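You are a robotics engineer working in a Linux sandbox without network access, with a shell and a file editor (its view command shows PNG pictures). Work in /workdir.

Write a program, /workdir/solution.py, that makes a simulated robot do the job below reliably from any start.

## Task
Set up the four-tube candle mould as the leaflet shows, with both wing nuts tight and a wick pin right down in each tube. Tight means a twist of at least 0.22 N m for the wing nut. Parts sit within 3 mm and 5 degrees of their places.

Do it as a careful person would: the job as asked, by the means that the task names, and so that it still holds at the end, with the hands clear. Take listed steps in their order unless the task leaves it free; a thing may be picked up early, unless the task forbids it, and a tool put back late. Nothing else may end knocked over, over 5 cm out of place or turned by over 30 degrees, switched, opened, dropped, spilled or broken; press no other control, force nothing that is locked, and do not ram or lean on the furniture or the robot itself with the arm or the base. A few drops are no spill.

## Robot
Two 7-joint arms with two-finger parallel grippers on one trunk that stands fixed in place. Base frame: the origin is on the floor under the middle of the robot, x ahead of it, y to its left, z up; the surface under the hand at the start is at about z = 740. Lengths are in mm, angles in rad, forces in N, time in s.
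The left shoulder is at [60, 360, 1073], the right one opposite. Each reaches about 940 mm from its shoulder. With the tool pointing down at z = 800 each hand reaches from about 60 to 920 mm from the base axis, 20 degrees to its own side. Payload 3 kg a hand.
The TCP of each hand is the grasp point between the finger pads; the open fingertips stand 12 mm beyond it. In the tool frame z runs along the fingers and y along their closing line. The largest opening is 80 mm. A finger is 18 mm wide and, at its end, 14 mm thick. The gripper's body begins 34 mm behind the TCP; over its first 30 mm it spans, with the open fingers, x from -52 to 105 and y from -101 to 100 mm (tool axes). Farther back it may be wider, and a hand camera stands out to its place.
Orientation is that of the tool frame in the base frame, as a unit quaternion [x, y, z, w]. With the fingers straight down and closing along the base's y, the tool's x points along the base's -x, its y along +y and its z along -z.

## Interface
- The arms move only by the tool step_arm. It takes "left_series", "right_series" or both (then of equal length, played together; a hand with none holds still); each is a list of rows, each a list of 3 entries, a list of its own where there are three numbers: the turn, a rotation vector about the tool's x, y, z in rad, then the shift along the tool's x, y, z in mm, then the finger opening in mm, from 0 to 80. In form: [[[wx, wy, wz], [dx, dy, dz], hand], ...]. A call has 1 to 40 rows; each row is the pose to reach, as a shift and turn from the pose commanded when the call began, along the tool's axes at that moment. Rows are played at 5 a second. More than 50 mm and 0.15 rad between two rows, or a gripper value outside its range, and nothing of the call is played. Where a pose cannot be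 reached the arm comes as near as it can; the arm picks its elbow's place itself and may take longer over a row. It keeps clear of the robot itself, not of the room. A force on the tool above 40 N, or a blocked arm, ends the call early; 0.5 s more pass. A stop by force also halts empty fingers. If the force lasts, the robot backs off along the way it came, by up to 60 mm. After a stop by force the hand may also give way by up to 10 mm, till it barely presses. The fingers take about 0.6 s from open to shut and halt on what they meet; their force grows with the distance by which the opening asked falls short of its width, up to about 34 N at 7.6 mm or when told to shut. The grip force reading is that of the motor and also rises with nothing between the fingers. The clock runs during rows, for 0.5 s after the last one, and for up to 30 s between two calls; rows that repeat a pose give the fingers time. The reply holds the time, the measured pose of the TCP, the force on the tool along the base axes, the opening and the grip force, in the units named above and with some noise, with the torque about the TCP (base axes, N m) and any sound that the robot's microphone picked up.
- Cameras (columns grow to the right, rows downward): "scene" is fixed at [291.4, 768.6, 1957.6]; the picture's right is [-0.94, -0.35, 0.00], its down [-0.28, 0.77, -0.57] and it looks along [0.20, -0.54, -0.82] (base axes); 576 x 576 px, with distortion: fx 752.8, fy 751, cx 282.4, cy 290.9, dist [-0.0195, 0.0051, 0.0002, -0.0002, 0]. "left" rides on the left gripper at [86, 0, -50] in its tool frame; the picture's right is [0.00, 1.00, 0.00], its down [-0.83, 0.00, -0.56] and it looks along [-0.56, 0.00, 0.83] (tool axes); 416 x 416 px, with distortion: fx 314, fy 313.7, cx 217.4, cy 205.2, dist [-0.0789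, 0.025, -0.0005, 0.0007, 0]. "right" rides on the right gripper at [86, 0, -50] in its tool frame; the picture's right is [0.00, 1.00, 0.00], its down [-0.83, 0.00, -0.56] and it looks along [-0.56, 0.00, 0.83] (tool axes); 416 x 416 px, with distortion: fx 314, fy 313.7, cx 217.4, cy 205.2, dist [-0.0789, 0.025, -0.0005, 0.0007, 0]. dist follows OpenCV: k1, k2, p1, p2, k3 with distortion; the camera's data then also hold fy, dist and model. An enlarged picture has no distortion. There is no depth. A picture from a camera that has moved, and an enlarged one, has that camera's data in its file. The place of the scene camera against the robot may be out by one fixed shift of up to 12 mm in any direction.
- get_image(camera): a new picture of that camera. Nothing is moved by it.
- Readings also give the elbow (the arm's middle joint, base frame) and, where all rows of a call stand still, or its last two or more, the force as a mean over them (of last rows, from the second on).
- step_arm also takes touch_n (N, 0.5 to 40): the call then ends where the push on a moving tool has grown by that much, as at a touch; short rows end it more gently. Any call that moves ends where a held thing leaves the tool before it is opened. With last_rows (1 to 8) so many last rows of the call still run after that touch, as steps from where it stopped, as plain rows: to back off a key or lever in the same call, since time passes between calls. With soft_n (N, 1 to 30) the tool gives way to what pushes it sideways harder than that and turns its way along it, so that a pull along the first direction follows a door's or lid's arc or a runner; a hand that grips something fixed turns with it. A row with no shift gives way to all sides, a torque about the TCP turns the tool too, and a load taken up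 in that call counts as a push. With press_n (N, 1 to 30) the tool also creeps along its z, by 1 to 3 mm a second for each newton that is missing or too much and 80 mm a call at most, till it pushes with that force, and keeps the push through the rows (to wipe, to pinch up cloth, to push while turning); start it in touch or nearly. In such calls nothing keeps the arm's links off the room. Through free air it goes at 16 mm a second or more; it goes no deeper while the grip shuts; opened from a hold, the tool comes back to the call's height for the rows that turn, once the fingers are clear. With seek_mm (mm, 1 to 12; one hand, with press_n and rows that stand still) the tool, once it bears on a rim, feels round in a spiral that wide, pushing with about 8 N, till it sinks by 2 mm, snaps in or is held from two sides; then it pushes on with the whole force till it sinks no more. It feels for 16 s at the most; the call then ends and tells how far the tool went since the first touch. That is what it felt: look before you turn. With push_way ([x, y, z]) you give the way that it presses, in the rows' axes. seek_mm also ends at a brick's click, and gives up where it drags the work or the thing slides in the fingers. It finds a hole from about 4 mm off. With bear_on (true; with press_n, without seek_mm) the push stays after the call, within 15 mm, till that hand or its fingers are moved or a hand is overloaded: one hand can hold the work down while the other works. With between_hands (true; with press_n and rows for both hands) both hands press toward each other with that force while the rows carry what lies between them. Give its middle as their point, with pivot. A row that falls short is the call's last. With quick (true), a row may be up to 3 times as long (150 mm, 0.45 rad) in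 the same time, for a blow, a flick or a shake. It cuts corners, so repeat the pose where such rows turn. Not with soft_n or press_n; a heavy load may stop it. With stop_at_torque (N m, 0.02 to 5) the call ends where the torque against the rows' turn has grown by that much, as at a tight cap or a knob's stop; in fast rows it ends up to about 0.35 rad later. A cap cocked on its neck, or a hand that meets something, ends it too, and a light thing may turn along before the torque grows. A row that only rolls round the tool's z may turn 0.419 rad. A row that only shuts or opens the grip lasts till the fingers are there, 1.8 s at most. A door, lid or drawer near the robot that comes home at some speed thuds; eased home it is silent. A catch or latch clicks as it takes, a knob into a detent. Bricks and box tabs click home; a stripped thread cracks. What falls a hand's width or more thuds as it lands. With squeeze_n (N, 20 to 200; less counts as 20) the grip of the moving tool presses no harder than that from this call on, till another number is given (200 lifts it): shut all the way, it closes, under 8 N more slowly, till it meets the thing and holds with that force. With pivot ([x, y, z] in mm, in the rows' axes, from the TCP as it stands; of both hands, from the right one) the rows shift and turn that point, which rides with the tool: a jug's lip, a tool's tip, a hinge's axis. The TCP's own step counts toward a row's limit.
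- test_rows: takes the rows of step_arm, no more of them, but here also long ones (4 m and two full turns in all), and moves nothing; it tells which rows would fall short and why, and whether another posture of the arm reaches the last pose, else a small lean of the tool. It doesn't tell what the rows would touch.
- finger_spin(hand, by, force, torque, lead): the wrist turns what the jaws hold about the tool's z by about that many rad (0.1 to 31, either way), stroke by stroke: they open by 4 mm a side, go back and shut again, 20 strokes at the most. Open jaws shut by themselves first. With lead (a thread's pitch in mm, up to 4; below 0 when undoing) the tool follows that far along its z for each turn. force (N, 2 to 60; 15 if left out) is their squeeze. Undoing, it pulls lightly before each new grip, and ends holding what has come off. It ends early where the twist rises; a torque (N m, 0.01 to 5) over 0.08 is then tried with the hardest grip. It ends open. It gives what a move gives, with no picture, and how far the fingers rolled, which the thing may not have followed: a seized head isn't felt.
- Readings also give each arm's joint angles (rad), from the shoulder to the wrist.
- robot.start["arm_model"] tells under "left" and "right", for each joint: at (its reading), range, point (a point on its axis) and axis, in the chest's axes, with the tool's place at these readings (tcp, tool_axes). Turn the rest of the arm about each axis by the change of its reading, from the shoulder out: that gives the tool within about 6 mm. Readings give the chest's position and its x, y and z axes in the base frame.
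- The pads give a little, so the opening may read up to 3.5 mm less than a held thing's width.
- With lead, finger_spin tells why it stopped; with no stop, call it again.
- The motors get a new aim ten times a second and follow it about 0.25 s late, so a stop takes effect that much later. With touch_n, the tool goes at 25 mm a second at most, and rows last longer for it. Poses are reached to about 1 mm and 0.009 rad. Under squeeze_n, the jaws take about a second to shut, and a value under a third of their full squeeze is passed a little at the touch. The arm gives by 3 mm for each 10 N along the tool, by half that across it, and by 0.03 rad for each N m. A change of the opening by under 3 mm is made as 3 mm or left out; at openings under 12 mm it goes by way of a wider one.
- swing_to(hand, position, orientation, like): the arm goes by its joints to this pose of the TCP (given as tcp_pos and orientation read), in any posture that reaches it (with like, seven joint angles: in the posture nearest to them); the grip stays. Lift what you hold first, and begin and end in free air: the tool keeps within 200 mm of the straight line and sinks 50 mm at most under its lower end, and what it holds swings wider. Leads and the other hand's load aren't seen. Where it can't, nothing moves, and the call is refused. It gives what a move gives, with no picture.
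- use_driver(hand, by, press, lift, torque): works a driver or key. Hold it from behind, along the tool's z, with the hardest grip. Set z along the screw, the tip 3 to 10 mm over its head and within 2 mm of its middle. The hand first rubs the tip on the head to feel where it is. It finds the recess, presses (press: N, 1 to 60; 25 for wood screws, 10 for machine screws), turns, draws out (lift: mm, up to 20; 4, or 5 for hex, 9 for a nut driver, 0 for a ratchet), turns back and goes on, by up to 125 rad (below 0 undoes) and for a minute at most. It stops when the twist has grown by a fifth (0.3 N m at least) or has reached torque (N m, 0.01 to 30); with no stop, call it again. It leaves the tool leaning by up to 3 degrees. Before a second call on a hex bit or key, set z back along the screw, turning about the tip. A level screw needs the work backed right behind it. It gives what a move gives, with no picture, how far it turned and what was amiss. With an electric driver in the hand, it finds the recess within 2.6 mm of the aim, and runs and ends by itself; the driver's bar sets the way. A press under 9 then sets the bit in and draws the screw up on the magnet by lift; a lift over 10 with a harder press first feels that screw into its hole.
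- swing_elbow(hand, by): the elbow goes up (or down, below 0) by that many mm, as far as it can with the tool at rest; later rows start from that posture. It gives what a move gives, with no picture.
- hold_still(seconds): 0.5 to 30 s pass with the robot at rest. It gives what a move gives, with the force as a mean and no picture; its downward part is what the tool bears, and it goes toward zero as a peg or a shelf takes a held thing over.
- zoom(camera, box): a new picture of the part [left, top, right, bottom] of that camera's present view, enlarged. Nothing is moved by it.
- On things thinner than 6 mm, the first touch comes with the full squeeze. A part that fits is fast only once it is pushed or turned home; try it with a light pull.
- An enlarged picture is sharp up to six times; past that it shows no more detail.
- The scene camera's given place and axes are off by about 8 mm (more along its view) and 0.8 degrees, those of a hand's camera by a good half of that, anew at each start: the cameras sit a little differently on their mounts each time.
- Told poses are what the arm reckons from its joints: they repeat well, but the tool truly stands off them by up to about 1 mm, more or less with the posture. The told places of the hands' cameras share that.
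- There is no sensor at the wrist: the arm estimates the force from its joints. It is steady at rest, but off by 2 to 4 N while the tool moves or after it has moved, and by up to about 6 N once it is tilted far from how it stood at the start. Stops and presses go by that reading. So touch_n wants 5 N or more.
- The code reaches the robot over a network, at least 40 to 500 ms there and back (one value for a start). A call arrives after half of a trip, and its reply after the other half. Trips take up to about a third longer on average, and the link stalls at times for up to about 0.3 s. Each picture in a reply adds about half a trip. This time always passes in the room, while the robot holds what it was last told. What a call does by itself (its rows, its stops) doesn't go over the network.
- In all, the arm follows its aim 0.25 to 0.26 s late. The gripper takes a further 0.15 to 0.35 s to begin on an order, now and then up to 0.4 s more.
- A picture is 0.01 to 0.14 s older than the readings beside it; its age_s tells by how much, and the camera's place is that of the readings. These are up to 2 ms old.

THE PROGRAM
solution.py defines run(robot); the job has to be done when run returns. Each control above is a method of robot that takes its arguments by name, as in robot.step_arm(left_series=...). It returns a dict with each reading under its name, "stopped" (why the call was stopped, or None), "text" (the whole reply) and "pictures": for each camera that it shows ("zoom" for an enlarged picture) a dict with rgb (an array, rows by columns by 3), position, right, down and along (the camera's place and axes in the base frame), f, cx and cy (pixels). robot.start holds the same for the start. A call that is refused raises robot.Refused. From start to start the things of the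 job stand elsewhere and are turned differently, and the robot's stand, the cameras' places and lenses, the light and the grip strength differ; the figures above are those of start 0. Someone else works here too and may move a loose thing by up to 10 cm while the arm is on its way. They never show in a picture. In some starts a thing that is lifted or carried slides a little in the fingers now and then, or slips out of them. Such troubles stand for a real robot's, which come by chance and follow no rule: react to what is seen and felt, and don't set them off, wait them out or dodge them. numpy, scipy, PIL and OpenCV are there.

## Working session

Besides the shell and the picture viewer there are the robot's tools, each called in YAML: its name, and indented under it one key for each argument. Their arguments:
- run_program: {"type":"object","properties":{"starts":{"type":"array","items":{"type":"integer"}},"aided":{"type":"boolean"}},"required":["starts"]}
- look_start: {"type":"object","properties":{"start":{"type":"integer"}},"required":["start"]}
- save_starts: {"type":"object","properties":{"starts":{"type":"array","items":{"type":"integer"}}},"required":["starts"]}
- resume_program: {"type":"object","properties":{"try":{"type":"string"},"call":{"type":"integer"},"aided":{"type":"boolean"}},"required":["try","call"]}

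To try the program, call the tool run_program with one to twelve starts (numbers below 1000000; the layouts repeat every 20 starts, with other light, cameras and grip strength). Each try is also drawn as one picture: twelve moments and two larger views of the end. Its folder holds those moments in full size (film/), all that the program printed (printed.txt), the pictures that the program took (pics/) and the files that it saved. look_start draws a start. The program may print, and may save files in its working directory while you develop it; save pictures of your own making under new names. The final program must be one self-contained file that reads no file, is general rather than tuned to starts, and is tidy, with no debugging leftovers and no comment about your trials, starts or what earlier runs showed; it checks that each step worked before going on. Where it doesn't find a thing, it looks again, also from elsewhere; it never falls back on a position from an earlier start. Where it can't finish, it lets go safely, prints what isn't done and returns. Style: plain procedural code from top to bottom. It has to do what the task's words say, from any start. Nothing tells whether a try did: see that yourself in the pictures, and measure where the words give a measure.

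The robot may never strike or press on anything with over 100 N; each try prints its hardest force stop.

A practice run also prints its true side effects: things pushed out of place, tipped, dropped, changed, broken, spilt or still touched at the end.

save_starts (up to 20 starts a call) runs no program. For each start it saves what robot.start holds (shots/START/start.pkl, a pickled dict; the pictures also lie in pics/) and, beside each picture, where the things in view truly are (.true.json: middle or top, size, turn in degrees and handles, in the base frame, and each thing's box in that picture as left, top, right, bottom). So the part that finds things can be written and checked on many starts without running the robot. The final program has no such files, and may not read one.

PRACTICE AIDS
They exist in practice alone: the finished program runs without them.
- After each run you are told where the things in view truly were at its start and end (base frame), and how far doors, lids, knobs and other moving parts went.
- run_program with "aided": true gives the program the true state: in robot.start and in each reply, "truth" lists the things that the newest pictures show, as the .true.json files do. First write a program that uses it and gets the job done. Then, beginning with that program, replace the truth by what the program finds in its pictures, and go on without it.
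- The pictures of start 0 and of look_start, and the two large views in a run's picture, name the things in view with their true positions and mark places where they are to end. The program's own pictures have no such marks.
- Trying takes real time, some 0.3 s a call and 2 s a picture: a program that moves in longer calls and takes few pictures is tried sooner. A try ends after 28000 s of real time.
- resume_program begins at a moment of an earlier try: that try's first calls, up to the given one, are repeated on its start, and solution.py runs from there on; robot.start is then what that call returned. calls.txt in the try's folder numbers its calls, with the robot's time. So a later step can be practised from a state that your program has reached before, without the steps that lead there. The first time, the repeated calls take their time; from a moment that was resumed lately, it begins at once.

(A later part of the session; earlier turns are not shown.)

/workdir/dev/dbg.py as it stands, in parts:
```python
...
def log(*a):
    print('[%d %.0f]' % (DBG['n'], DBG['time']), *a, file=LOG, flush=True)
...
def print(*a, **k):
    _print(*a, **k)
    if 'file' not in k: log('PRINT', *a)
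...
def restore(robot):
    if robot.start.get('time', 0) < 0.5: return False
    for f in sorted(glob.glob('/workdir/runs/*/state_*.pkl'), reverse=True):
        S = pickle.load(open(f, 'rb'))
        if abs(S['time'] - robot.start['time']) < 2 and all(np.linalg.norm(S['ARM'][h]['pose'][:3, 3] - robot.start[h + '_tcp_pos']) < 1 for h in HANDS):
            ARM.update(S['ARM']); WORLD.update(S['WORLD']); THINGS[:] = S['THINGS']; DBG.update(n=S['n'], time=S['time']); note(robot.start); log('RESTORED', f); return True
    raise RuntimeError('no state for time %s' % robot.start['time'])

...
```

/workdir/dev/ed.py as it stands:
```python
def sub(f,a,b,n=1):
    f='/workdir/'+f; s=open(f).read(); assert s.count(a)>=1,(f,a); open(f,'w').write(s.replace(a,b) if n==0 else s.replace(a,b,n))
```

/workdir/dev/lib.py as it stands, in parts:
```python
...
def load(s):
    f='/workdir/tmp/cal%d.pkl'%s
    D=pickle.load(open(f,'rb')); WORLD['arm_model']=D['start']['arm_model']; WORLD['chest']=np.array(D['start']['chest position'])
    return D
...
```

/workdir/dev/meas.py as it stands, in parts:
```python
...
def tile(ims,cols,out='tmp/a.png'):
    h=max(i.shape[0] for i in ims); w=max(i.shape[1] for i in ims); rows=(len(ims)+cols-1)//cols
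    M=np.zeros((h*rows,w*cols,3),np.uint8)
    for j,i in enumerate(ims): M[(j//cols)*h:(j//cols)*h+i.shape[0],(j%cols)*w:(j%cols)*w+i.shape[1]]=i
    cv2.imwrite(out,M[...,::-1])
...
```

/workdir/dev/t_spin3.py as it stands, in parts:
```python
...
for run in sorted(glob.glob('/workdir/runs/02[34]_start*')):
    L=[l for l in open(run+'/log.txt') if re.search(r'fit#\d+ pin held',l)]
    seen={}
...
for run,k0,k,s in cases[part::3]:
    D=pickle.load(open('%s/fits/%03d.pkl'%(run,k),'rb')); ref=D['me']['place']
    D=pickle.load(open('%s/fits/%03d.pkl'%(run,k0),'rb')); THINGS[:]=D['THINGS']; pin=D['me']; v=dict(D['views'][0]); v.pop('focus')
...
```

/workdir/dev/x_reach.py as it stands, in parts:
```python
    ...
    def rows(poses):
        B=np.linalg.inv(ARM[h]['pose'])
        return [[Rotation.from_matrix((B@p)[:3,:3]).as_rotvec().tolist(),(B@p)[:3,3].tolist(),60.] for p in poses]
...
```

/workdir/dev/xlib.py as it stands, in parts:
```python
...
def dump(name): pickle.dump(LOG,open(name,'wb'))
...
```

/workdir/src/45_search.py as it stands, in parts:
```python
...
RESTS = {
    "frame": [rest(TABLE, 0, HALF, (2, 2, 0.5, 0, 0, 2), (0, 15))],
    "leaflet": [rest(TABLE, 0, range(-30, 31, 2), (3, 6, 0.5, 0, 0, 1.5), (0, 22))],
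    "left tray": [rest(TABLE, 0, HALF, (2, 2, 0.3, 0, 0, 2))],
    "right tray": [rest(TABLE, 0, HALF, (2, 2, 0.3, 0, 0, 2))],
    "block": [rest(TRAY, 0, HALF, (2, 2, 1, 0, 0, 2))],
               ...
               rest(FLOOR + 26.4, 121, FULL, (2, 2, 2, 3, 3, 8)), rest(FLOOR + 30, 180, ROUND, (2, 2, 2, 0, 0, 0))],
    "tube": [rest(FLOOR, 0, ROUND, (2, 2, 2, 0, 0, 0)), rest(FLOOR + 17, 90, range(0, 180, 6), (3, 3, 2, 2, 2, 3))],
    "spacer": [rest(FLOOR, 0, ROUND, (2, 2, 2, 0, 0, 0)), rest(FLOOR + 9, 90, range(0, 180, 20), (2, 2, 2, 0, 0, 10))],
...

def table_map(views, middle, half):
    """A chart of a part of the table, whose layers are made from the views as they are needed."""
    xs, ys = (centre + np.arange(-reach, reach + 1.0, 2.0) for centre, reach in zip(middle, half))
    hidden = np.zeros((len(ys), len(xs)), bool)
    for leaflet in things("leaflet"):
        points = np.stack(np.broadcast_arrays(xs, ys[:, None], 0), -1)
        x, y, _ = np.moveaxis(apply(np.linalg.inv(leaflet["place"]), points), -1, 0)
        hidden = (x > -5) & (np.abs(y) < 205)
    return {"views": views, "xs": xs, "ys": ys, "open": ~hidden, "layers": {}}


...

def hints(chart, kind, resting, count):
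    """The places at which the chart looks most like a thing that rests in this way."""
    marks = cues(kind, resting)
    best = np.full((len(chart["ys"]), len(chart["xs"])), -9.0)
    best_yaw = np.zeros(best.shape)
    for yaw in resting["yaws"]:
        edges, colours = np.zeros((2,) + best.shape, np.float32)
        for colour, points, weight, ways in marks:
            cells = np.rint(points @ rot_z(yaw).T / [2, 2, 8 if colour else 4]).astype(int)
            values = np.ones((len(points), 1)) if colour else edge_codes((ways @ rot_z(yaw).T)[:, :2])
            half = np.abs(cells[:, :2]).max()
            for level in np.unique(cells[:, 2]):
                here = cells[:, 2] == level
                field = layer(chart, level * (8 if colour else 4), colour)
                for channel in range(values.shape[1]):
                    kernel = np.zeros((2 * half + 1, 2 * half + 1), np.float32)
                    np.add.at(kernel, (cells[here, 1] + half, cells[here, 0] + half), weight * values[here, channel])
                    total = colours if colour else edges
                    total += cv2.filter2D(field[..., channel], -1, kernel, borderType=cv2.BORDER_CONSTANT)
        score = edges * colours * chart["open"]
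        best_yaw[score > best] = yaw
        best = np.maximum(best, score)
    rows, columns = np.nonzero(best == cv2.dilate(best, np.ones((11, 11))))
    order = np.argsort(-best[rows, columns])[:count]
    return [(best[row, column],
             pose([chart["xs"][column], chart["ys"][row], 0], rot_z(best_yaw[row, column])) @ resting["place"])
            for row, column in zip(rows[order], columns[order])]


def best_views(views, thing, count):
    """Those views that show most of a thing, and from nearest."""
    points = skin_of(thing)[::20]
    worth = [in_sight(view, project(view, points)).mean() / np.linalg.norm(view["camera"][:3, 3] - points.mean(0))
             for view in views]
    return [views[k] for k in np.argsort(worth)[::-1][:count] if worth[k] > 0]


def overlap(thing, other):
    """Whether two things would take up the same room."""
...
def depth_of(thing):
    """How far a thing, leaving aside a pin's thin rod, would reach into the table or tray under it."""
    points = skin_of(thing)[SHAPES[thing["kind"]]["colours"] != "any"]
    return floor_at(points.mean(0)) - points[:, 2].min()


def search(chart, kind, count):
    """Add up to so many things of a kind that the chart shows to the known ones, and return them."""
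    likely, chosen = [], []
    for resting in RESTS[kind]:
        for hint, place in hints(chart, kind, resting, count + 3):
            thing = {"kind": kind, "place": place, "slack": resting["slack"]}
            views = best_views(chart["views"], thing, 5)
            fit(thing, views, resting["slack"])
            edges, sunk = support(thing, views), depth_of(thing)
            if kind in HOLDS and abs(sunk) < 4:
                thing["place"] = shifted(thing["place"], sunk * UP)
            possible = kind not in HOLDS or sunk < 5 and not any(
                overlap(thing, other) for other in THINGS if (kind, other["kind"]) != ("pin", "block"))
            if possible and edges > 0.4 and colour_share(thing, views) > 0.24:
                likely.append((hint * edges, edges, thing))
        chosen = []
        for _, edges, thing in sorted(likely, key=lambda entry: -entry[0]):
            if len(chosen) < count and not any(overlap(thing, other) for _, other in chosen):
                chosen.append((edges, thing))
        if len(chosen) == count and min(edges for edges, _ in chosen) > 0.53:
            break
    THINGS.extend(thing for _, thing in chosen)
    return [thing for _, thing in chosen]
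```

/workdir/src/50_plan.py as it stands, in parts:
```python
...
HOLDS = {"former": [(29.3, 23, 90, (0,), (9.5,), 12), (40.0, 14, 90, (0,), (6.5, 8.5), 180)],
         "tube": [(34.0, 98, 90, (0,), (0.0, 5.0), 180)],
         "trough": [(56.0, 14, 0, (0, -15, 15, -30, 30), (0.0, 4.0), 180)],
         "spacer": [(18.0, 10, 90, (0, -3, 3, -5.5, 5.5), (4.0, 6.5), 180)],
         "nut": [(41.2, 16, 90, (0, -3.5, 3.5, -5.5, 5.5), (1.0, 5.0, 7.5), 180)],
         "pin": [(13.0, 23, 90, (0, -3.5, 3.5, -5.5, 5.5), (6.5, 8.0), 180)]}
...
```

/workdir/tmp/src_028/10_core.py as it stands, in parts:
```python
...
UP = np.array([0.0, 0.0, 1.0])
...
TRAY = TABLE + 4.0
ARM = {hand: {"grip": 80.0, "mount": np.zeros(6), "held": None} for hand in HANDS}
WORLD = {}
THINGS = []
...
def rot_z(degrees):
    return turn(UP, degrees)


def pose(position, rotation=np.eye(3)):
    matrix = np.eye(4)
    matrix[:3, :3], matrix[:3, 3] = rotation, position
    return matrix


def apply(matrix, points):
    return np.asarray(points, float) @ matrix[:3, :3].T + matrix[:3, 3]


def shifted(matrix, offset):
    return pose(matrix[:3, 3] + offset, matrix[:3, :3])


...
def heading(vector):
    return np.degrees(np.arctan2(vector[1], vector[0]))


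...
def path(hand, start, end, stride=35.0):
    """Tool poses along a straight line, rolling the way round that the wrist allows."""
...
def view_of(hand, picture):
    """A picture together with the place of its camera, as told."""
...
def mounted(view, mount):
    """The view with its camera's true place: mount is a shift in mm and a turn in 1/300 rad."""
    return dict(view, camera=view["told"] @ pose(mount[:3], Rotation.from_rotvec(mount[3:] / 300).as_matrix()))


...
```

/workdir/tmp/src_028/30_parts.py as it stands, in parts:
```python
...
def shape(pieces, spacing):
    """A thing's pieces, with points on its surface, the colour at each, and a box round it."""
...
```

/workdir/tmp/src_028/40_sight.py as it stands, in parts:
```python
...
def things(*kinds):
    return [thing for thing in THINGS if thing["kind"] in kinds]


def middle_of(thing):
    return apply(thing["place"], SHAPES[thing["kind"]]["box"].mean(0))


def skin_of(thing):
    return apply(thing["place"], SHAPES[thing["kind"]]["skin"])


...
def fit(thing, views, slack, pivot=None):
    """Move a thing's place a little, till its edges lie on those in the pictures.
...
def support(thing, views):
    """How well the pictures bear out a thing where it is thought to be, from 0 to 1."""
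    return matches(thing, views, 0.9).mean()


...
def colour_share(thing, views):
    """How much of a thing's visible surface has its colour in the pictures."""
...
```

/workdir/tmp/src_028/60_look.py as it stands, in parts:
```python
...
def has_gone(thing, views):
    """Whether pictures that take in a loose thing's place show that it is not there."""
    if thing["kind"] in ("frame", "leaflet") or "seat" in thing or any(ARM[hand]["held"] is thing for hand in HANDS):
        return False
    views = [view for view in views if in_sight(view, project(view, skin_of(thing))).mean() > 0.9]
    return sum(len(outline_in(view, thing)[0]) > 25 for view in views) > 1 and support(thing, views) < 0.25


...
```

View /workdir/tmp/b.png

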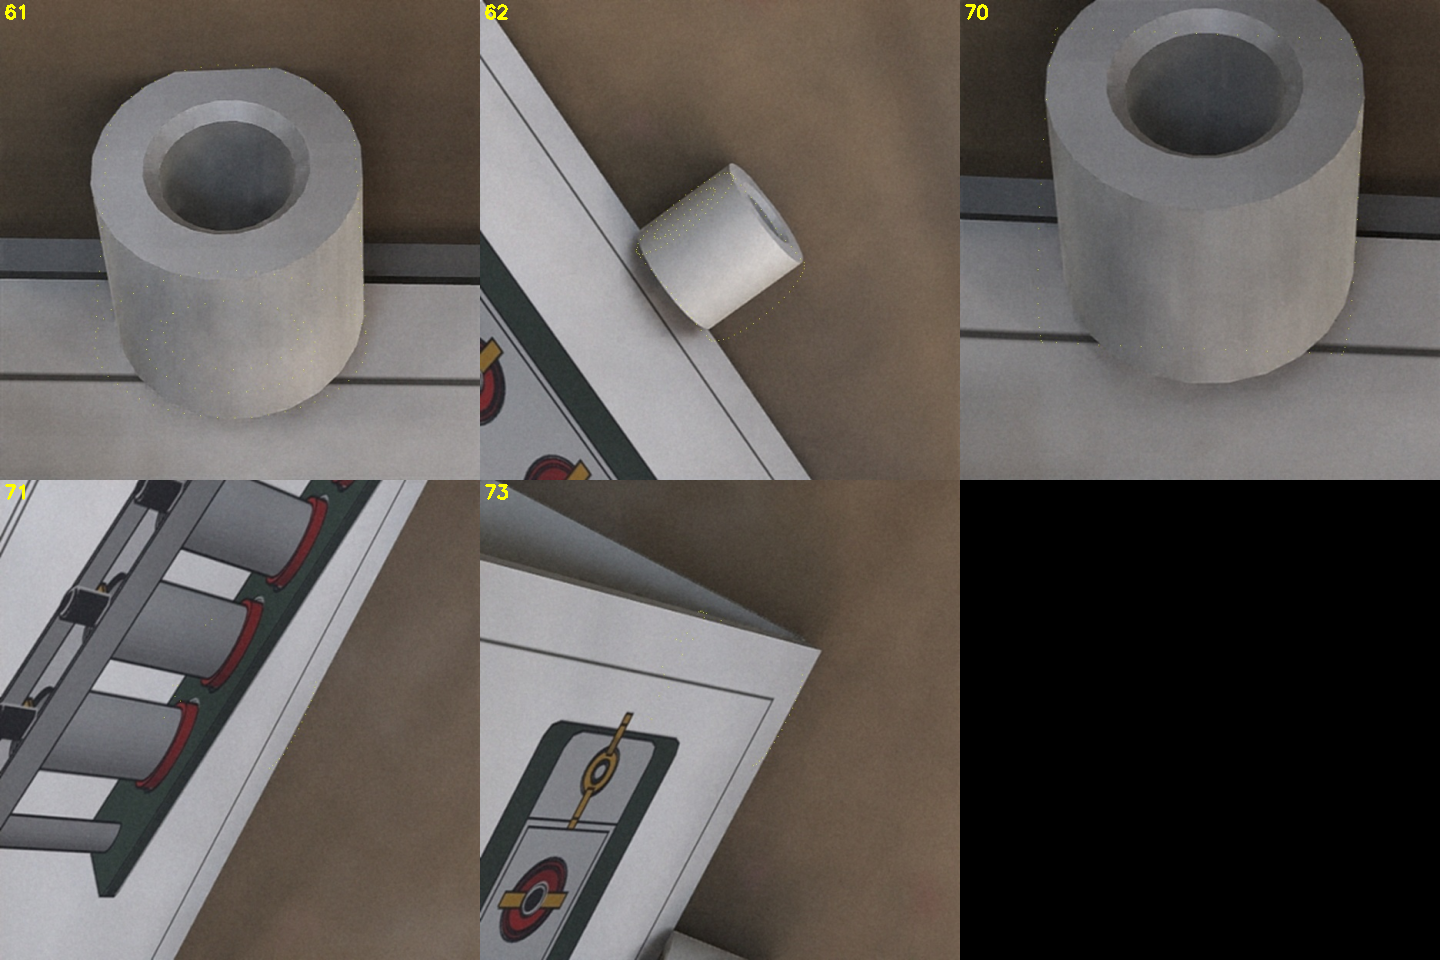

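View /workdir/tmp/c.png

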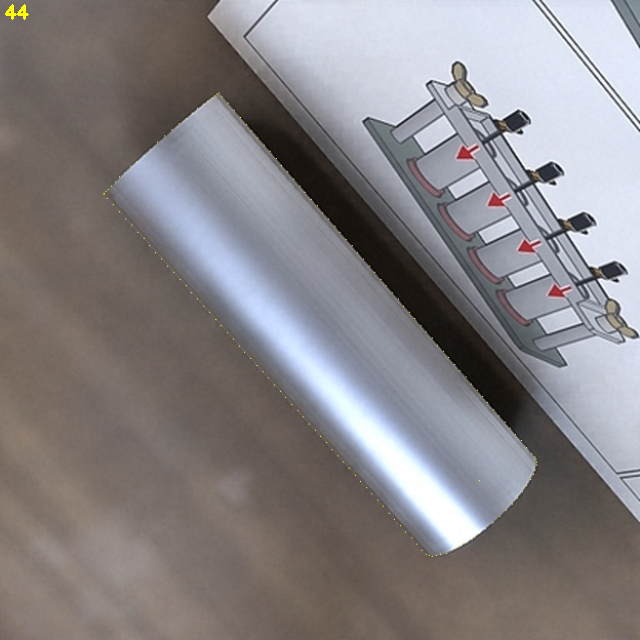

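View /workdir/tmp/a.png

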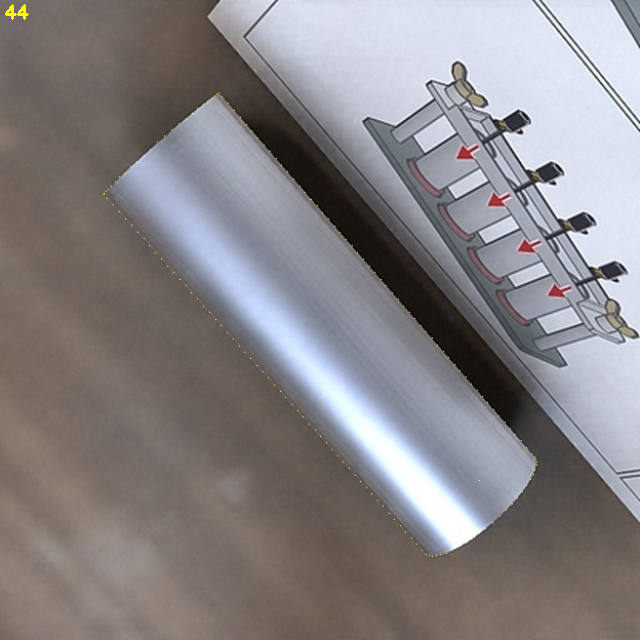

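```bash
cd /workdir && export OMP_NUM_THREADS=1 OPENBLAS_NUM_THREADS=1 && ls dev; cat runs/029_start76/pics/554_right.json; cat src/20_calibrate.py | head -40; ls runs/029_start76/pics/*.png | sed 's/.*\///' | sort -n | sed -n '75,125p' | tr '\n' ' '; sed -n '495,530p' runs/029_start76/calls.txt | cut -c1-100; ls runs/029_start76/state*
```

```text
ba0.py
ba1.py
build.sh
collect.py
dbg.py
drop.py
e_search.py
ed.py
exp_twist.py
fm.py
lib.py
meas.py
mont.py
near.py
post.py
r1.py
rep.sh
shapefit.py
t_cal.py
t_cnt.py
t_fall.py
t_pin.py
t_plan.py
t_search.py
t_spin.py
t_spin2.py
t_spin3.py
v_fall.py
v_none.py
when_moved.py
why.py
why2.py
why3.py
why_route.py
x_nut.py
x_reach.py
x_sway.py
x_swing.py
xlib.py
{"position": [513.0, -84.5, 1162.4], "right": [0.0007, 1.0, -0.0001], "down": [0.9945, -0.0008, 0.1055], "along": [0.1055, -0.0002, -0.9945], "f": 314.0, "cx": 217.4, "cy": 205.2, "fy": 313.7, "dist": [-0.0789, 0.025, -0.0005, 0.0007, 0], "model": "radial", "age_s": 0.039}

# ---------------------------------------------------------------- where each camera sits on its hand

def in_sight(view, pixels):
    """Whether pixels lie in the picture and beside the fingers."""
    size = view["rgb"].shape[0]
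    free = np.ones((size, size), np.uint8)
    for low, high in hand_boxes(view["opening"])[:4]:
        corners = np.stack(np.meshgrid(*np.array([low - 1.0, high + 1.0]).T), -1).reshape(-1, 3)
        outline = cv2.convexHull(project(view, apply(view["tool"], corners)).astype(np.int32))
        cv2.fillConvexPoly(free, outline, 0)
    free[[0, 1, -2, -1]] = free[:, [0, 1, -2, -1]] = 0
    index = np.clip(np.rint(pixels), 0, size - 1).astype(int)
    return free[index[..., 1], index[..., 0]] > 0


def flattened(view, image, xs, ys, height):
    """An image as it would look from straight above if all lay at one height, and where it is seen."""
    points = np.stack(np.broadcast_arrays(xs[None, :], ys[:, None], height), -1)
    pixels = project(view, points).astype(np.float32)
    return cv2.remap(image, pixels[..., 0], pixels[..., 1], cv2.INTER_LINEAR), in_sight(view, pixels)


def follow_specks(views, middle, reach):
    """The pixels at which small features near the table show in each view; NaN where they do not."""
    xs, ys, half = middle[0] + np.arange(-280, 280), middle[1] + np.arange(-280, 280), 10
    maps, seen = [], []
    for view in views:
        grey, valid = flattened(view, np.sqrt(view["rgb"].mean(-1, dtype=np.float32)), xs, ys, TRAY)
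        maps.append(cv2.GaussianBlur(grey, (0, 0), 1.0) - cv2.GaussianBlur(grey, (0, 0), 5.0))
        inner = cv2.erode(valid.astype(np.uint8), np.ones((25, 25), np.uint8))
        seen.append(inner * np.pad(np.ones((480, 480), np.uint8), 40))
    tracks = []
    for column, row in cv2.goodFeaturesToTrack(np.clip(maps[0], -0.4, 0.4), 500, 0.02, 12, mask=seen[0],
                                               blockSize=7).reshape(-1, 2).astype(int):
        patch = maps[0][row - half:row + half + 1, column - half:column + half + 1]
        track = np.full((len(views), 2), np.nan)
        for k, view in enumerate(views):
            wide = half + reach
355_left.png 359_left.png 363_left.png 366_left.png 369_left.png 373_left.png 376_left.png 380_left.png 383_left.png 386_left.png 394_right.png 397_right.png 400_right.png 405_right.png 408_right.png 411_right.png 414_right.png 417_right.png 426_left.png 430_left.png 433_left.png 437_left.png 440_left.png 444_left.png 447_left.png 451_left.png 459_right.png 463_right.png 466_right.png 470_right.png 473_right.png 476_right.png 479_right.png 482_right.png 490_zoom.png 498_zoom.png 500_zoom.png 504_zoom.png 511_zoom.png 520_zoom.png 522_zoom.png 526_zoom.png 531_zoom.png 540_zoom.png 544_zoom.png 554_right.png 558_right.png 561_right.png 564_right.png 567_right.png 570_right.png 495 1241.3 s zoom
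496 1245.5 s swing_to
497 1247.4 s swing_to
498 1249.3 s swing_to
499 1251.5 s step_arm
500 1254.2 s swing_to
501 1255.8 s swing_to
502 1257.3 s swing_to
503 1258.7 s step_arm
504 1259.1 s get_image
505 1261.1 s swing_to
506 1262.9 s swing_to
507 1264.3 s step_arm
508 1264.7 s get_image
509 1267.0 s swing_to
510 1268.5 s step_arm
511 1268.8 s get_image
512 1273.9 s swing_to
513 1275.4 s step_arm
514 1275.7 s get_image
515 1290.2 s swing_to
516 1291.7 s step_arm
517 1292.1 s get_image
518 1294.8 s swing_to
519 1296.3 s step_arm
520 1296.6 s get_image
521 1298.9 s swing_to
522 1300.4 s step_arm
523 1300.7 s get_image
524 1305.8 s swing_to
525 1307.2 s step_arm
526 1307.6 s get_image
527 1321.8 s swing_to
528 1324.4 s swing_to
529 1325.8 s step_arm
530 1326.2 s get_image
runs/029_start76/state_0022.pkl
runs/029_start76/state_0041.pkl
runs/029_start76/state_0169.pkl
runs/029_start76/state_0286.pkl
runs/029_start76/state_0456.pkl
runs/029_start76/state_0477.pkl
runs/029_start76/state_0657.pkl
runs/029_start76/state_0675.pkl
runs/029_start76/state_2530.pkl
runs/029_start76/state_2533.pkl
runs/029_start76/state_4335.pkl
runs/029_start76/state_4338.pkl
```

```bash
cd /workdir && export OMP_NUM_THREADS=1 OPENBLAS_NUM_THREADS=1 && mkdir -p tmp/find && cat > dev/mk_find.py <<'EOF'
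import sys,re,json,os; sys.path.insert(0,'dev')
from lib import *
for run in sorted(glob.glob('runs/%s_start*'%sys.argv[1])):
    if not os.path.exists(run+'/log.txt') or not glob.glob(run+'/state_*'): continue
    L=open(run+'/log.txt').read().split('\n')
    if any('RESTORED' in l for l in L): continue
    calls=[int(l.split()[0]) for l in open(run+'/calls.txt') if 'get_image' in l]
    pics=sorted([f for f in glob.glob(run+'/pics/*.png') if 'zoom' not in f and '/000_' not in f],key=lambda f:int(os.path.basename(f).split('_')[0]))
    if len(calls)!=len(pics): print(run,'count',len(calls),len(pics)); 
    S=pickle.load(open(sorted(glob.glob(run+'/state_*'))[0],'rb')); ARM.update(S['ARM']); last=None; prev=22; cnt=0
    for l in L:
        m=re.match(r'\[(\d+) \d+\]\s+fit#(\d+)',l)
        if m: last=int(m[2])
        m=re.match(r'\[(\d+) \d+\] search (\w+) (\d) (.*)',l)
        if m and int(m[1])>24 and last and cnt<14:
            n=int(m[1]); views=[]
            if n!=prev: lo,prev=prev,n
            for c,f in list(zip(calls,pics)):
                if lo<c<=n:
                    h='left' if 'left' in f else 'right'; J=json.load(open(f[:-3]+'json')); J['rgb']=cv2.imread(f)[...,::-1].copy(); v=view_of(h,J); lens=ARM[h]['lens']
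                    v['tool']=v['told']@np.linalg.inv(lens['told'])@lens['tool']; v['opening']=80; views.append(mounted(v,ARM[h]['mount']))
            fp='%s/fits/%03d.pkl'%(run,last)
            if not views or not os.path.exists(fp): continue
            F=pickle.load(open(fp,'rb')); c=views[0]['camera']; spot=(c[:3,3]+c[:3,2]*(TRAY-c[2,3])/c[2,2])[:2]
            T=[t for t in F['THINGS'] if not (t is F['me'] and t['kind']==m[2] and 'seat' not in t)]
            if m[2]=='frame': T=[t for t in T if t['kind']!='frame']
            pickle.dump(dict(views=views[-4:],THINGS=T,kind=m[2],count=int(m[3]),was=m[4],spot=spot,WORLD=S['WORLD']),open('tmp/find/%s_%04d_%s.pkl'%(run[5:].replace('start',''),n,m[2]),'wb')); cnt+=1
EOF
python3 dev/mk_find.py "02[3-9]"; ls tmp/find | wc -l
cat > dev/t_find.py <<'EOF'
import sys,os; sys.path.insert(0,'dev')
from lib import *
from multiprocessing import Pool
cv2.setNumThreads(1)
def case(f):
    D=pickle.load(open(f,'rb')); WORLD.update(D['WORLD']); THINGS[:]=D['THINGS']
    chart=table_map(D['views'],D['spot'],(230,230)); THINGS[:]=[t for t in THINGS if not has_gone(t,D['views'])]; return D,chart
def one(f):
    D,chart=case(f); t0=time.time(); R=search(chart,D['kind'],D['count']); o=[]
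    for t in R:
        v=best_views(D['views'],t,5); o.append('%s ^%d y%d e%.2f c%.2f'%(np.round(middle_of(t)).astype(int),np.degrees(np.arccos(t['place'][2,2]*.99999)),heading(t['place'][:3,2]),support(t,v),colour_share(t,v)))
    return '%s %.0fs was %s now %s'%(os.path.basename(f)[:-4],time.time()-t0,D['was'],' | '.join(o))
if __name__=='__main__':
    with Pool(2) as p:
        for r in p.imap(one,[f for a in sys.argv[1:] for f in sorted(glob.glob('tmp/find/*%s*'%a))]): print(r,flush=True)
EOF
timeout 570 python3 dev/t_find.py 0 | tee tmp/find0.txt
```

```text
127
023_23_0637_pin 32s was [([517, -294, 749], 88), ([496, -401, 827], 1), ([549, -401, 827], 1), ([446, -401, 826], 0)] now [ 517 -294  749] ^88 y148 e0.64 c0.43 | [ 496 -401  827] ^1 y127 e0.61 c0.63 | [ 549 -401  827] ^1 y78 e0.52 c0.60 | [ 446 -401  826] ^0 y103 e0.60 c0.48
023_41_0430_nut 6s was [([423, -253, 752], 90)] now [ 423 -253  752] ^90 y149 e0.63 c0.37
023_46_0043_former 3s was [([445, 275, 759], 0)] now [445 275 759] ^0 y0 e0.77 c0.87
023_55_0304_nut 6s was [([306, -180, 748], 91)] now [ 306 -180  748] ^92 y87 e0.58 c0.88
023_55_0339_nut 6s was [([305, -179, 748], 93)] now [ 305 -179  748] ^92 y90 e0.59 c0.94
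023_55_0742_pin 22s was [([507, -37, 832], 0)] now [507 -37 832] ^0 y-6 e0.42 c0.62
023_71_0285_nut 3s was [([537, -251, 755], 0)] now [ 537 -251  755] ^0 y0 e0.54 c0.41
024_29_0446_nut 7s was [([540, -135, 751], 0)] now [ 540 -135  751] ^0 y0 e0.48 c0.81
024_29_0471_nut 8s was [([540, -134, 751], 0)] now [ 540 -134  751] ^0 y0 e0.47 c0.77
024_32_0183_tube 3s was [([773, 417, 795], 0)] now [773 417 795] ^0 y0 e0.79 c0.53
024_61_0590_pin 8s was [([774, -380, 744], 87)] now [ 774 -380  744] ^87 y-119 e0.68 c0.66
024_75_0323_nut 3s was [([363, -263, 755], 0)] now [ 363 -263  755] ^0 y0 e0.55 c0.34
024_75_0344_nut 4s was [([384, -330, 755], 0)] now [ 384 -330  755] ^0 y0 e0.58 c0.38
024_75_0684_pin 10s was [([606, -409, 754], 92), ([505, -405, 826], 1)] now [ 606 -409  754] ^92 y112 e0.66 c0.63 | [ 505 -405  826] ^1 y-137 e0.66 c0.55
025_40_0107_former 2s was [([494, 368, 759], 0)] now [494 368 759] ^0 y0 e0.78 c0.85
025_47_0100_former 2s was [([437, 300, 759], 0)] now [437 300 759] ^0 y0 e0.78 c0.85
025_48_0109_former 3s was [([429, 320, 759], 0)] now [429 320 759] ^0 y0 e0.81 c0.84
025_48_0130_former 3s was [([460, 413, 759], 0)] now [460 413 759] ^0 y0 e0.80 c0.84
025_48_0170_former 3s was [([379, 376, 759], 0)] now [379 376 759] ^0 y0 e0.81 c0.83
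025_52_0637_pin 23s was [([754, -32, 744], 87)] now [754 -32 744] ^87 y-177 e0.49 c0.71
025_81_0272_nut 4s was [([494, -199, 755], 0)] now [ 494 -199  755] ^0 y0 e0.56 c0.35
025_95_0088_former 4s was [([403, 246, 759], 0)] now [403 246 759] ^0 y0 e0.77 c0.84
025_95_0161_tube 4s was [([546, 383, 799], 0)] now [546 383 799] ^0 y0 e0.73 c0.87
028_43_0053_former 15s was [([710, 73, 755], 180)] now [716  75 759] ^130 y23 e0.65 c0.93
028_43_0239_former 16s was [([652, 80, 755], 180)] now [656  80 759] ^127 y2 e0.63 c0.94
028_43_0358_former 15s was [([652, 79, 755], 180)] now [656  79 759] ^127 y0 e0.63 c0.94
028_50_0546_pin 8s was [([598, -412, 755], 93)] now [ 597 -412  755] ^93 y97 e0.70 c0.67
028_53_0047_former 3s was [([422, 444, 759], 0)] now [422 444 759] ^0 y0 e0.78 c0.85
028_53_0451_nut 3s was [([584, -197, 755], 0)] now [ 584 -197  755] ^0 y0 e0.53 c0.36
028_54_0245_spacer 4s was [([483, -248, 752], 0)] now [665 -41 749] ^89 y-16 e0.50 c0.77
028_54_0259_spacer 5s was [([483, -248, 752], 0)] now [666 -43 749] ^89 y-16 e0.51 c0.78
028_54_0273_spacer 5s was [([483, -248, 752], 0)] now [667 -36 749] ^89 y-16 e0.49 c0.78
028_54_0286_spacer 4s was [([483, -248, 752], 0)] now [665 -42 749] ^89 y-16 e0.52 c0.75
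028_54_0299_spacer 4s was [([483, -248, 752], 0)] now 
028_54_0312_spacer 4s was [([483, -248, 752], 0)] now [666 -41 749] ^89 y-15 e0.50 c0.77
028_54_0326_spacer 4s was [([483, -248, 752], 0)] now [666 -42 749] ^89 y-16 e0.50 c0.78
028_54_0339_spacer 4s was [([483, -248, 752], 0)] now [664 -47 749] ^89 y-15 e0.50 c0.77
028_54_0353_spacer 4s was [([483, -248, 752], 0)] now [666 -37 749] ^89 y-15 e0.50 c0.74
028_54_0367_spacer 4s was [([483, -248, 752], 0)] now [665 -43 749] ^89 y-15 e0.51 c0.76
028_54_0381_spacer 4s was [([483, -248, 752], 0)] now [666 -40 749] ^89 y-15 e0.51 c0.78
028_54_0394_spacer 5s was [([483, -248, 752], 0)] now [666 -41 749] ^89 y-15 e0.49 c0.77
028_72_0427_nut 7s was [([668, -256, 752], 89)] now [ 668 -256  752] ^89 y130 e0.67 c0.70
028_72_0461_nut 3s was [([648, -268, 755], 0)] now [ 648 -268  755] ^0 y0 e0.53 c0.53
029_63_0074_former 3s was [([429, 200, 759], 0)] now [429 200 759] ^0 y0 e0.76 c0.80
029_63_0209_tube 8s was [([714, 67, 758], 90)] now [715  67 758] ^91 y-88 e0.70 c0.91
029_63_0255_tube 8s was [([715, 67, 758], 89)] now 
029_63_0276_tube 8s was [([715, 67, 758], 89)] now [715  67 758] ^89 y-89 e0.72 c0.98
029_63_0388_spacer 4s was [] now 
029_63_0400_spacer 4s was [] now 
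029_63_0414_spacer 4s was [] now 
029_63_0432_spacer 2s was [([484, -259, 752], 0)] now [ 484 -259  752] ^0 y0 e0.89 c0.47
029_63_0873_pin 23s was [([562, -35, 832], 1)] now [562 -34 832] ^1 y-116 e0.45 c0.63
029_65_0045_former 4s was [([665, 216, 755], 0)] now [665 216 755] ^0 y0 e0.76 c0.97
029_65_0258_spacer 6s was [([712, -210, 748], 0)] now [ 712 -210  748] ^0 y0 e0.39 c0.47
029_65_0290_spacer 3s was [([540, -129, 748], 0)] now [ 540 -129  748] ^0 y0 e0.91 c0.28
029_65_0312_spacer 6s was [([713, -211, 749], 89)] now [695 -46 749] ^89 y14 e0.46 c0.79
029_65_0363_spacer 6s was [([693, -36, 749], 89)] now [693 -36 749] ^89 y12 e0.44 c0.79
029_65_0384_spacer 6s was [([738, -247, 749], 89)] now [693 -34 749] ^89 y12 e0.45 c0.71
029_65_0406_spacer 6s was [([693, -34, 749], 89)] now [693 -37 749] ^89 y12 e0.49 c0.79
029_65_0480_nut 3s was [([508, -221, 755], 0)] now [ 508 -221  755] ^0 y0 e0.55 c0.46
029_65_0513_nut 5s was [([513, -149, 749], 86)] now [ 513 -148  748] ^88 y-75 e0.55 c0.81
029_69_0139_former 3s was [([612, 172, 755], 0)] now [612 172 755] ^0 y0 e0.69 c0.95
029_69_0211_tube 5s was [] now 
029_69_0228_tube 6s was [] now 
029_69_0243_tube 2s was [([580, 302, 799], 0)] now [580 302 799] ^0 y0 e0.62 c0.64
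029_69_0274_tube 6s was [] now 
029_69_0291_tube 5s was [] now 
029_69_0306_tube 6s was [] now 
029_69_0324_tube 7s was [] now 
029_69_0342_tube 8s was [] now 
029_69_0357_tube 7s was [] now 
029_69_0372_tube 9s was [([673, 406, 799], 0)] now 
029_69_0428_tube 8s was [([691, 118, 758], 90)] now [691 118 758] ^90 y-88 e0.77 c0.97
029_69_0550_trough 10s was [([563, -213, 756], 0)] now [ 563 -213  756] ^0 y0 e0.80 c0.38
029_74_0048_former 4s was [([414, 480, 759], 0)] now [414 480 759] ^0 y0 e0.78 c0.85
029_74_0082_former 16s was [] now 
029_74_0098_former 16s was [] now 
029_74_0113_former 3s was [([436, 303, 759], 0)] now [436 303 759] ^0 y0 e0.77 c0.84
029_74_0205_former 4s was [([265, 242, 755], 0)] now [265 242 755] ^0 y0 e0.69 c0.90
029_74_0233_former 3s was [([257, 226, 755], 0)] now [257 226 755] ^0 y0 e0.76 c0.97
029_74_0430_spacer 5s was [] now 
029_74_0442_spacer 6s was [] now 
029_74_0455_spacer 4s was [] now 
029_74_0469_spacer 7s was [([684, 60, 749], 89)] now [686  66 749] ^89 y-10 e0.45 c0.71
029_74_0490_spacer 6s was [([685, 60, 749], 89)] now [685  60 749] ^89 y-10 e0.45 c0.72
029_74_0511_spacer 4s was [([687, 70, 749], 89)] now [686  69 749] ^89 y-10 e0.46 c0.72
029_74_0565_nut 8s was [([439, -141, 755], 0)] now [ 439 -141  755] ^0 y0 e0.50 c0.45
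029_76_0068_former 3s was [([392, 375, 759], 0)] now [392 375 759] ^0 y0 e0.77 c0.84
029_76_0108_former 20s was [] now 
029_76_0120_former 25s was [] now 
029_76_0134_former 15s was [] now 
029_76_0150_former 4s was [([497, 273, 759], 0)] now [497 273 759] ^0 y0 e0.74 c0.85
029_76_0196_former 4s was [([464, 318, 759], 0)] now [464 318 759] ^0 y0 e0.76 c0.83
029_76_0237_former 16s was [] now 
029_76_0249_former 22s was [] now 
029_76_0265_former 3s was [([460, 306, 759], 0)] now [460 306 759] ^0 y0 e0.71 c0.84
029_76_0316_tube 6s was [] now 
029_76_0330_tube 8s was [] now 
029_76_0342_tube 6s was [] now 
029_76_0360_tube 7s was [] now 
029_76_0372_tube 6s was [] now 
029_78_0099_former 15s was [] now 
029_78_0115_former 15s was [] now 
029_78_0130_former 3s was [([612, 333, 759], 0)] now [612 333 759] ^0 y0 e0.72 c0.87
029_78_0349_spacer 2s was [([568, -153, 752], 0)] now [ 568 -153  752] ^0 y0 e0.87 c0.28
029_78_0666_pin 4s was [([499, -303, 826], 1)] now [ 499 -303  826] ^1 y-23 e0.59 c0.57
029_78_0703_pin 20s was [] now 
029_78_0722_pin 15s was [] now 
029_78_0740_pin 16s was [] now 
029_78_0757_pin 18s was [([497, -301, 843], 4)] now 
029_78_0815_pin 21s was [] now 
029_78_0833_pin 6s was [([446, -303, 828], 0)] now [ 446 -303  828] ^0 y-16 e0.54 c0.64
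029_78_0877_pin 6s was [([548, -304, 826], 1)] now [ 548 -304  826] ^1 y-155 e0.64 c0.59
029_79_0061_former 15s was [] now 
029_79_0075_former 15s was [] now 
029_79_0094_former 13s was [] now 
029_79_0111_former 8s was [] now 
029_79_0126_former 3s was [([453, 394, 759], 180)] now [454 403 759] ^0 y0 e0.61 c0.77
029_79_0212_former 18s was [] now 
029_79_0225_former 21s was [] now 
029_79_0237_former 16s was [] now 
029_79_0256_former 3s was [([511, 280, 759], 0)] now [511 280 759] ^0 y0 e0.71 c0.86
029_79_0312_former 12s was [([488, 448, 762], 117)] now [488 448 762] ^117 y92 e0.70 c0.87
029_79_0547_spacer 4s was [] now 
029_79_0559_spacer 4s was [] now 
029_79_0577_spacer 2s was [([572, -171, 752], 0)] now [ 572 -171  752] ^0 y0 e0.87 c0.58
029_79_0611_spacer 4s was [] now 
```

```bash
cd /workdir && export OMP_NUM_THREADS=1 OPENBLAS_NUM_THREADS=1 && cat > tmp/q.py <<'EOF'
import sys; sys.path.insert(0,'dev')
from t_find import *
D,chart=case('tmp/find/029_76_0316_tube.pkl'); kind='tube'
print(things('leaflet')[0]['place'],heading(things('leaflet')[0]['place'][:3,0]))
for resting in RESTS[kind][1:]:
    for hint,place in hints(chart,kind,resting,4):
        t={'kind':kind,'place':place}; m=middle_of(t); v=best_views(D['views'],t,5); fit(t,v,resting['slack'])
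        print(hint,m,middle_of(t),heading(t['place'][:3,2]),support(t,v),colour_share(t,v),depth_of(t),[o['kind'] for o in THINGS if overlap(t,o)])
print(apply(np.linalg.inv(things('leaflet')[0]['place']),[723,40,757]))
tile([v['rgb'] for v in D['views']],2,scale=1.5)
EOF
python3 tmp/q.py
```

```text
[[  1.     0.01   0.   745.64]
 [ -0.01   1.     0.    35.34]
 [  0.     0.     1.   739.86]
 [  0.     0.     0.     1.  ]] -0.847011899512559
0.406810998916626 [759.43  44.6  759.  ] [769.25  43.44 756.01] 5.314813354476796 0.1322530062171239 0.9621050428410155 6.378043442652711 []
0.38822710514068604 [760.23  57.16 759.  ] [757.64  68.75 765.88] -8.376672209311812 0.18813180293702364 0.9694786673145634 -6.168451405135329 []
0.37770992517471313 [496.43 -80.41 759.  ] [501.46 -89.27 748.05] -88.82512420257972 0.1750526060407847 0.8110265501361267 13.392630963925967 ['frame']
0.3730655908584595 [492.17 -82.71 759.  ] [492.83 -90.18 750.81] 85.32817413074523 0.1632766075520871 0.8627779168742392 7.173807949842967 ['frame']
[-22.71   4.33  17.14]
```

View /workdir/tmp/a.png

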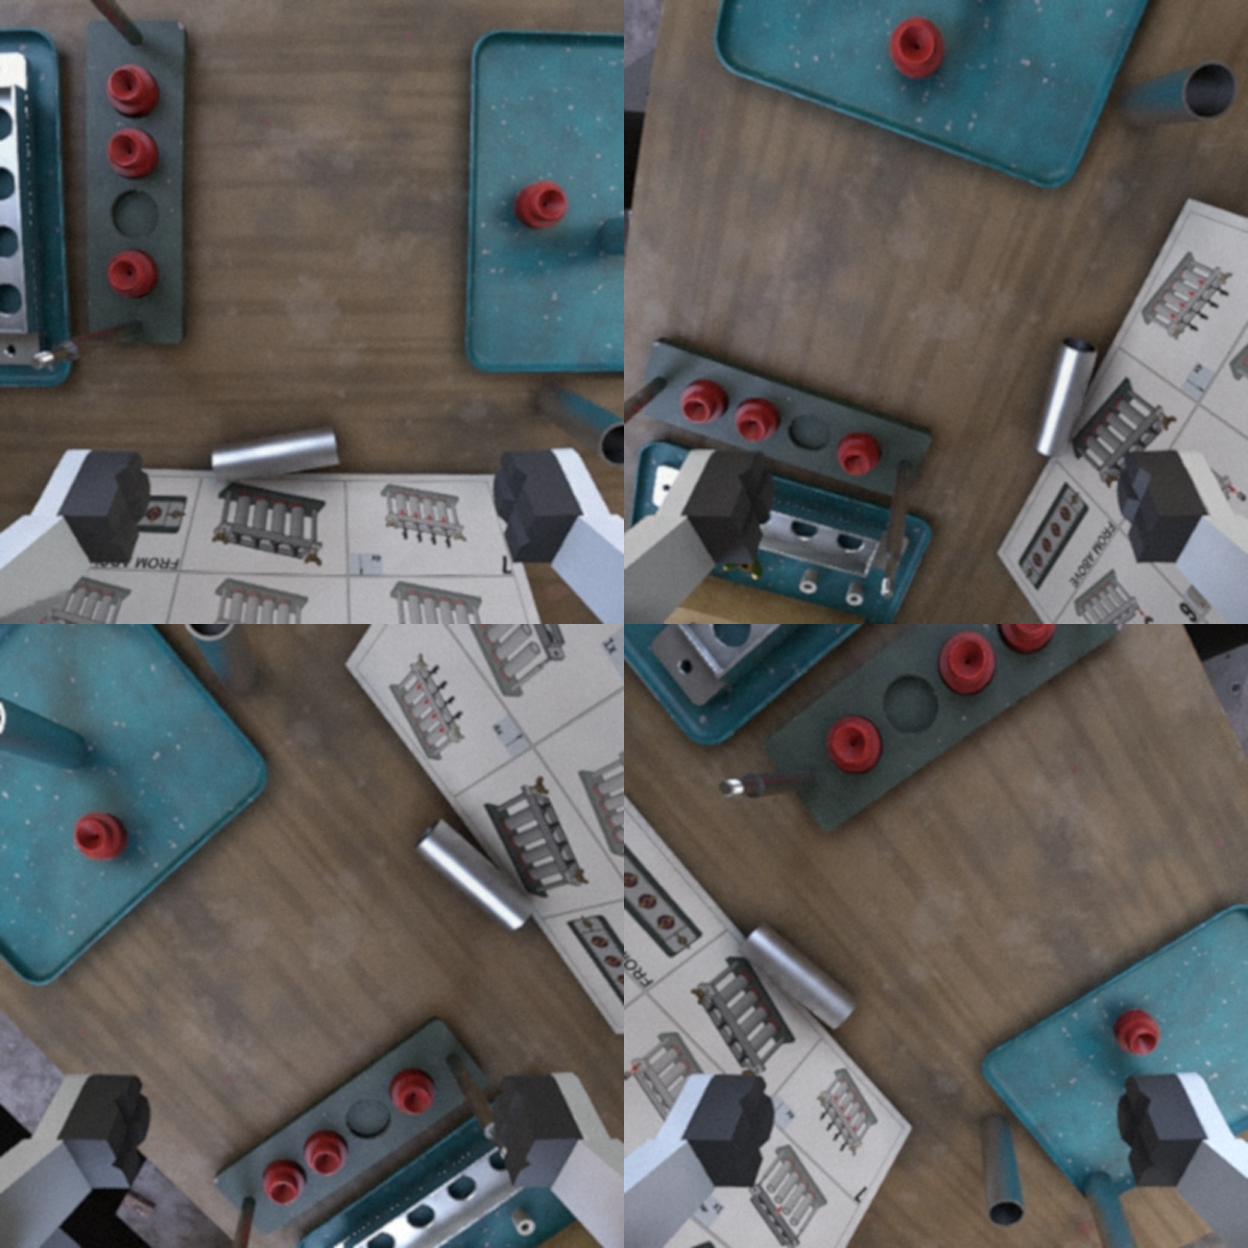

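```bash
cd /workdir && export OMP_NUM_THREADS=1 OPENBLAS_NUM_THREADS=1 && rm -rf tmp/src_029 && cp -r src tmp/src_029 && cat > tmp/e.py <<'EOF'
import sys; sys.path.insert(0,'dev')
from ed import sub
f='src/45_search.py'
sub(f,'''def table_map(views, middle, half):
    """A chart of a part of the table, whose layers are made from the views as they are needed."""
    xs, ys = (centre + np.arange(-reach, reach + 1.0, 2.0) for centre, reach in zip(middle, half))
    hidden = np.zeros((len(ys), len(xs)), bool)
    for leaflet in things("leaflet"):
        points = np.stack(np.broadcast_arrays(xs, ys[:, None], 0), -1)
        x, y, _ = np.moveaxis(apply(np.linalg.inv(leaflet["place"]), points), -1, 0)
        hidden = (x > -5) & (np.abs(y) < 205)
    return''','''def under_leaflet(points):
    for leaflet in things("leaflet"):
        x, y, _ = np.moveaxis(apply(np.linalg.inv(leaflet["place"]), points), -1, 0)
        return (x > -5) & (np.abs(y) < 205)
    return np.zeros(points.shape[:-1], bool)


def table_map(views, middle, half):
    """A chart of a part of the table, whose layers are made from the views as they are needed."""
    xs, ys = (centre + np.arange(-reach, reach + 1.0, 2.0) for centre, reach in zip(middle, half))
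    hidden = under_leaflet(np.stack(np.broadcast_arrays(xs, ys[:, None], 0), -1))
    return''')
sub(f,'range(0, 180, 6), (3, 3, 2, 2, 2, 3)','HALF, (3, 3, 2, 2, 2, 3)')
sub(f,'''def hints(chart, kind, resting, count):
    """The places at which the chart looks most like a thing that rests in this way."""''','''def hints(chart, kind, resting):
    """The things resting in this way that the chart looks most like, each with a measure of that likeness."""''')
sub(f,'''    order = np.argsort(-best[rows, columns])[:count]
    return [(best[row, column],
             pose([chart["xs"][column], chart["ys"][row], 0], rot_z(best_yaw[row, column])) @ resting["place"])
            for row, column in zip(rows[order], columns[order])]
''','''    order = np.argsort(-best[rows, columns])[:25]
    for row, column in zip(rows[order], columns[order]):
        place = pose([chart["xs"][column], chart["ys"][row], 0], rot_z(best_yaw[row, column])) @ resting["place"]
        yield best[row, column], {"kind": kind, "place": place, "slack": resting["slack"]}
''')
sub(f,'''def search(chart, kind, count):''','''def possible(thing):
    """Whether there is room for a thing at the place where it seems to be."""
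    if thing["kind"] not in HOLDS:
        return True
    others = [other for other in THINGS if other is not thing and (thing["kind"], other["kind"]) != ("pin", "block")]
    hidden = under_leaflet(skin_of(thing)).mean() > 0.4
    return depth_of(thing) < 5 and not hidden and not any(overlap(thing, other) for other in others)


def settle(thing):
    """Put a part that seems to be just over or in the floor right on it."""
    if thing["kind"] in HOLDS and abs(depth_of(thing)) < 4:
        thing["place"] = shifted(thing["place"], depth_of(thing) * UP)


def search(chart, kind, count):''')
sub(f,'''        for hint, place in hints(chart, kind, resting, count + 3):
            thing = {"kind": kind, "place": place, "slack": resting["slack"]}
            views = best_views(chart["views"], thing, 5)
            fit(thing, views, resting["slack"])
            edges, sunk = support(thing, views), depth_of(thing)
            if kind in HOLDS and abs(sunk) < 4:
                thing["place"] = shifted(thing["place"], sunk * UP)
            possible = kind not in HOLDS or sunk < 5 and not any(
                overlap(thing, other) for other in THINGS if (kind, other["kind"]) != ("pin", "block"))
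            if possible and edges > 0.4 and colour_share(thing, views) > 0.24:
''','''        hinted = [each for k, each in enumerate(hints(chart, kind, resting)) if k <= count or possible(each[1])]
        for hint, thing in hinted[:count + 4]:
            views = best_views(chart["views"], thing, 5)
            fit(thing, views, resting["slack"])
            edges = support(thing, views)
            settle(thing)
            if possible(thing) and edges > 0.4 and colour_share(thing, views) > (0.24 if edges < 0.75 else 0.1):
''')
EOF
python3 tmp/e.py && dev/build.sh && timeout 560 python3 dev/t_find.py 028_54_025 029_63_02 029_65_0[234] 029_74_04 029_76_03 029_78_07 023_23 025_52
```

```text
1875 solution.py
028_54_0259_spacer 5s was [([483, -248, 752], 0)] now 
029_63_0209_tube 9s was [([714, 67, 758], 90)] now [715  67 758] ^91 y-88 e0.70 c0.91
029_63_0255_tube 10s was [([715, 67, 758], 89)] now 
029_63_0276_tube 9s was [([715, 67, 758], 89)] now [715  67 758] ^89 y-89 e0.72 c0.98
029_65_0258_spacer 7s was [([712, -210, 748], 0)] now [ 712 -210  748] ^0 y0 e0.39 c0.47
029_65_0290_spacer 2s was [([540, -129, 748], 0)] now [ 540 -129  748] ^0 y0 e0.91 c0.28
029_65_0312_spacer 6s was [([713, -211, 749], 89)] now [ 713 -211  749] ^89 y-76 e0.52 c0.58
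029_65_0363_spacer 6s was [([693, -36, 749], 89)] now [ 712 -211  749] ^89 y-77 e0.53 c0.61
029_65_0384_spacer 7s was [([738, -247, 749], 89)] now [ 712 -210  753] ^89 y-76 e0.44 c0.48
029_65_0406_spacer 5s was [([693, -34, 749], 89)] now [ 712 -211  749] ^89 y-75 e0.51 c0.59
029_65_0480_nut 5s was [([508, -221, 755], 0)] now [ 508 -221  755] ^0 y0 e0.55 c0.46
029_74_0430_spacer 4s was [] now 
029_74_0442_spacer 5s was [] now 
029_74_0455_spacer 6s was [] now 
029_74_0469_spacer 5s was [([684, 60, 749], 89)] now 
029_74_0490_spacer 8s was [([685, 60, 749], 89)] now 
029_76_0316_tube 8s was [] now 
029_76_0330_tube 13s was [] now [724  41 759] ^88 y-77 e0.62 c0.97
029_76_0342_tube 8s was [] now 
029_76_0360_tube 7s was [] now 
029_76_0372_tube 12s was [] now 
029_78_0703_pin 17s was [] now 
029_78_0722_pin 19s was [] now 
029_78_0740_pin 19s was [] now 
029_78_0757_pin 22s was [([497, -301, 843], 4)] now 
023_23_0637_pin 29s was [([517, -294, 749], 88), ([496, -401, 827], 1), ([549, -401, 827], 1), ([446, -401, 826], 0)] now [ 517 -294  749] ^88 y148 e0.64 c0.43 | [ 496 -401  827] ^1 y127 e0.61 c0.63 | [ 549 -401  827] ^1 y78 e0.52 c0.60 | [ 446 -401  826] ^0 y103 e0.60 c0.48
025_52_0637_pin 28s was [([754, -32, 744], 87)] now [754 -32 744] ^87 y-177 e0.49 c0.71
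```

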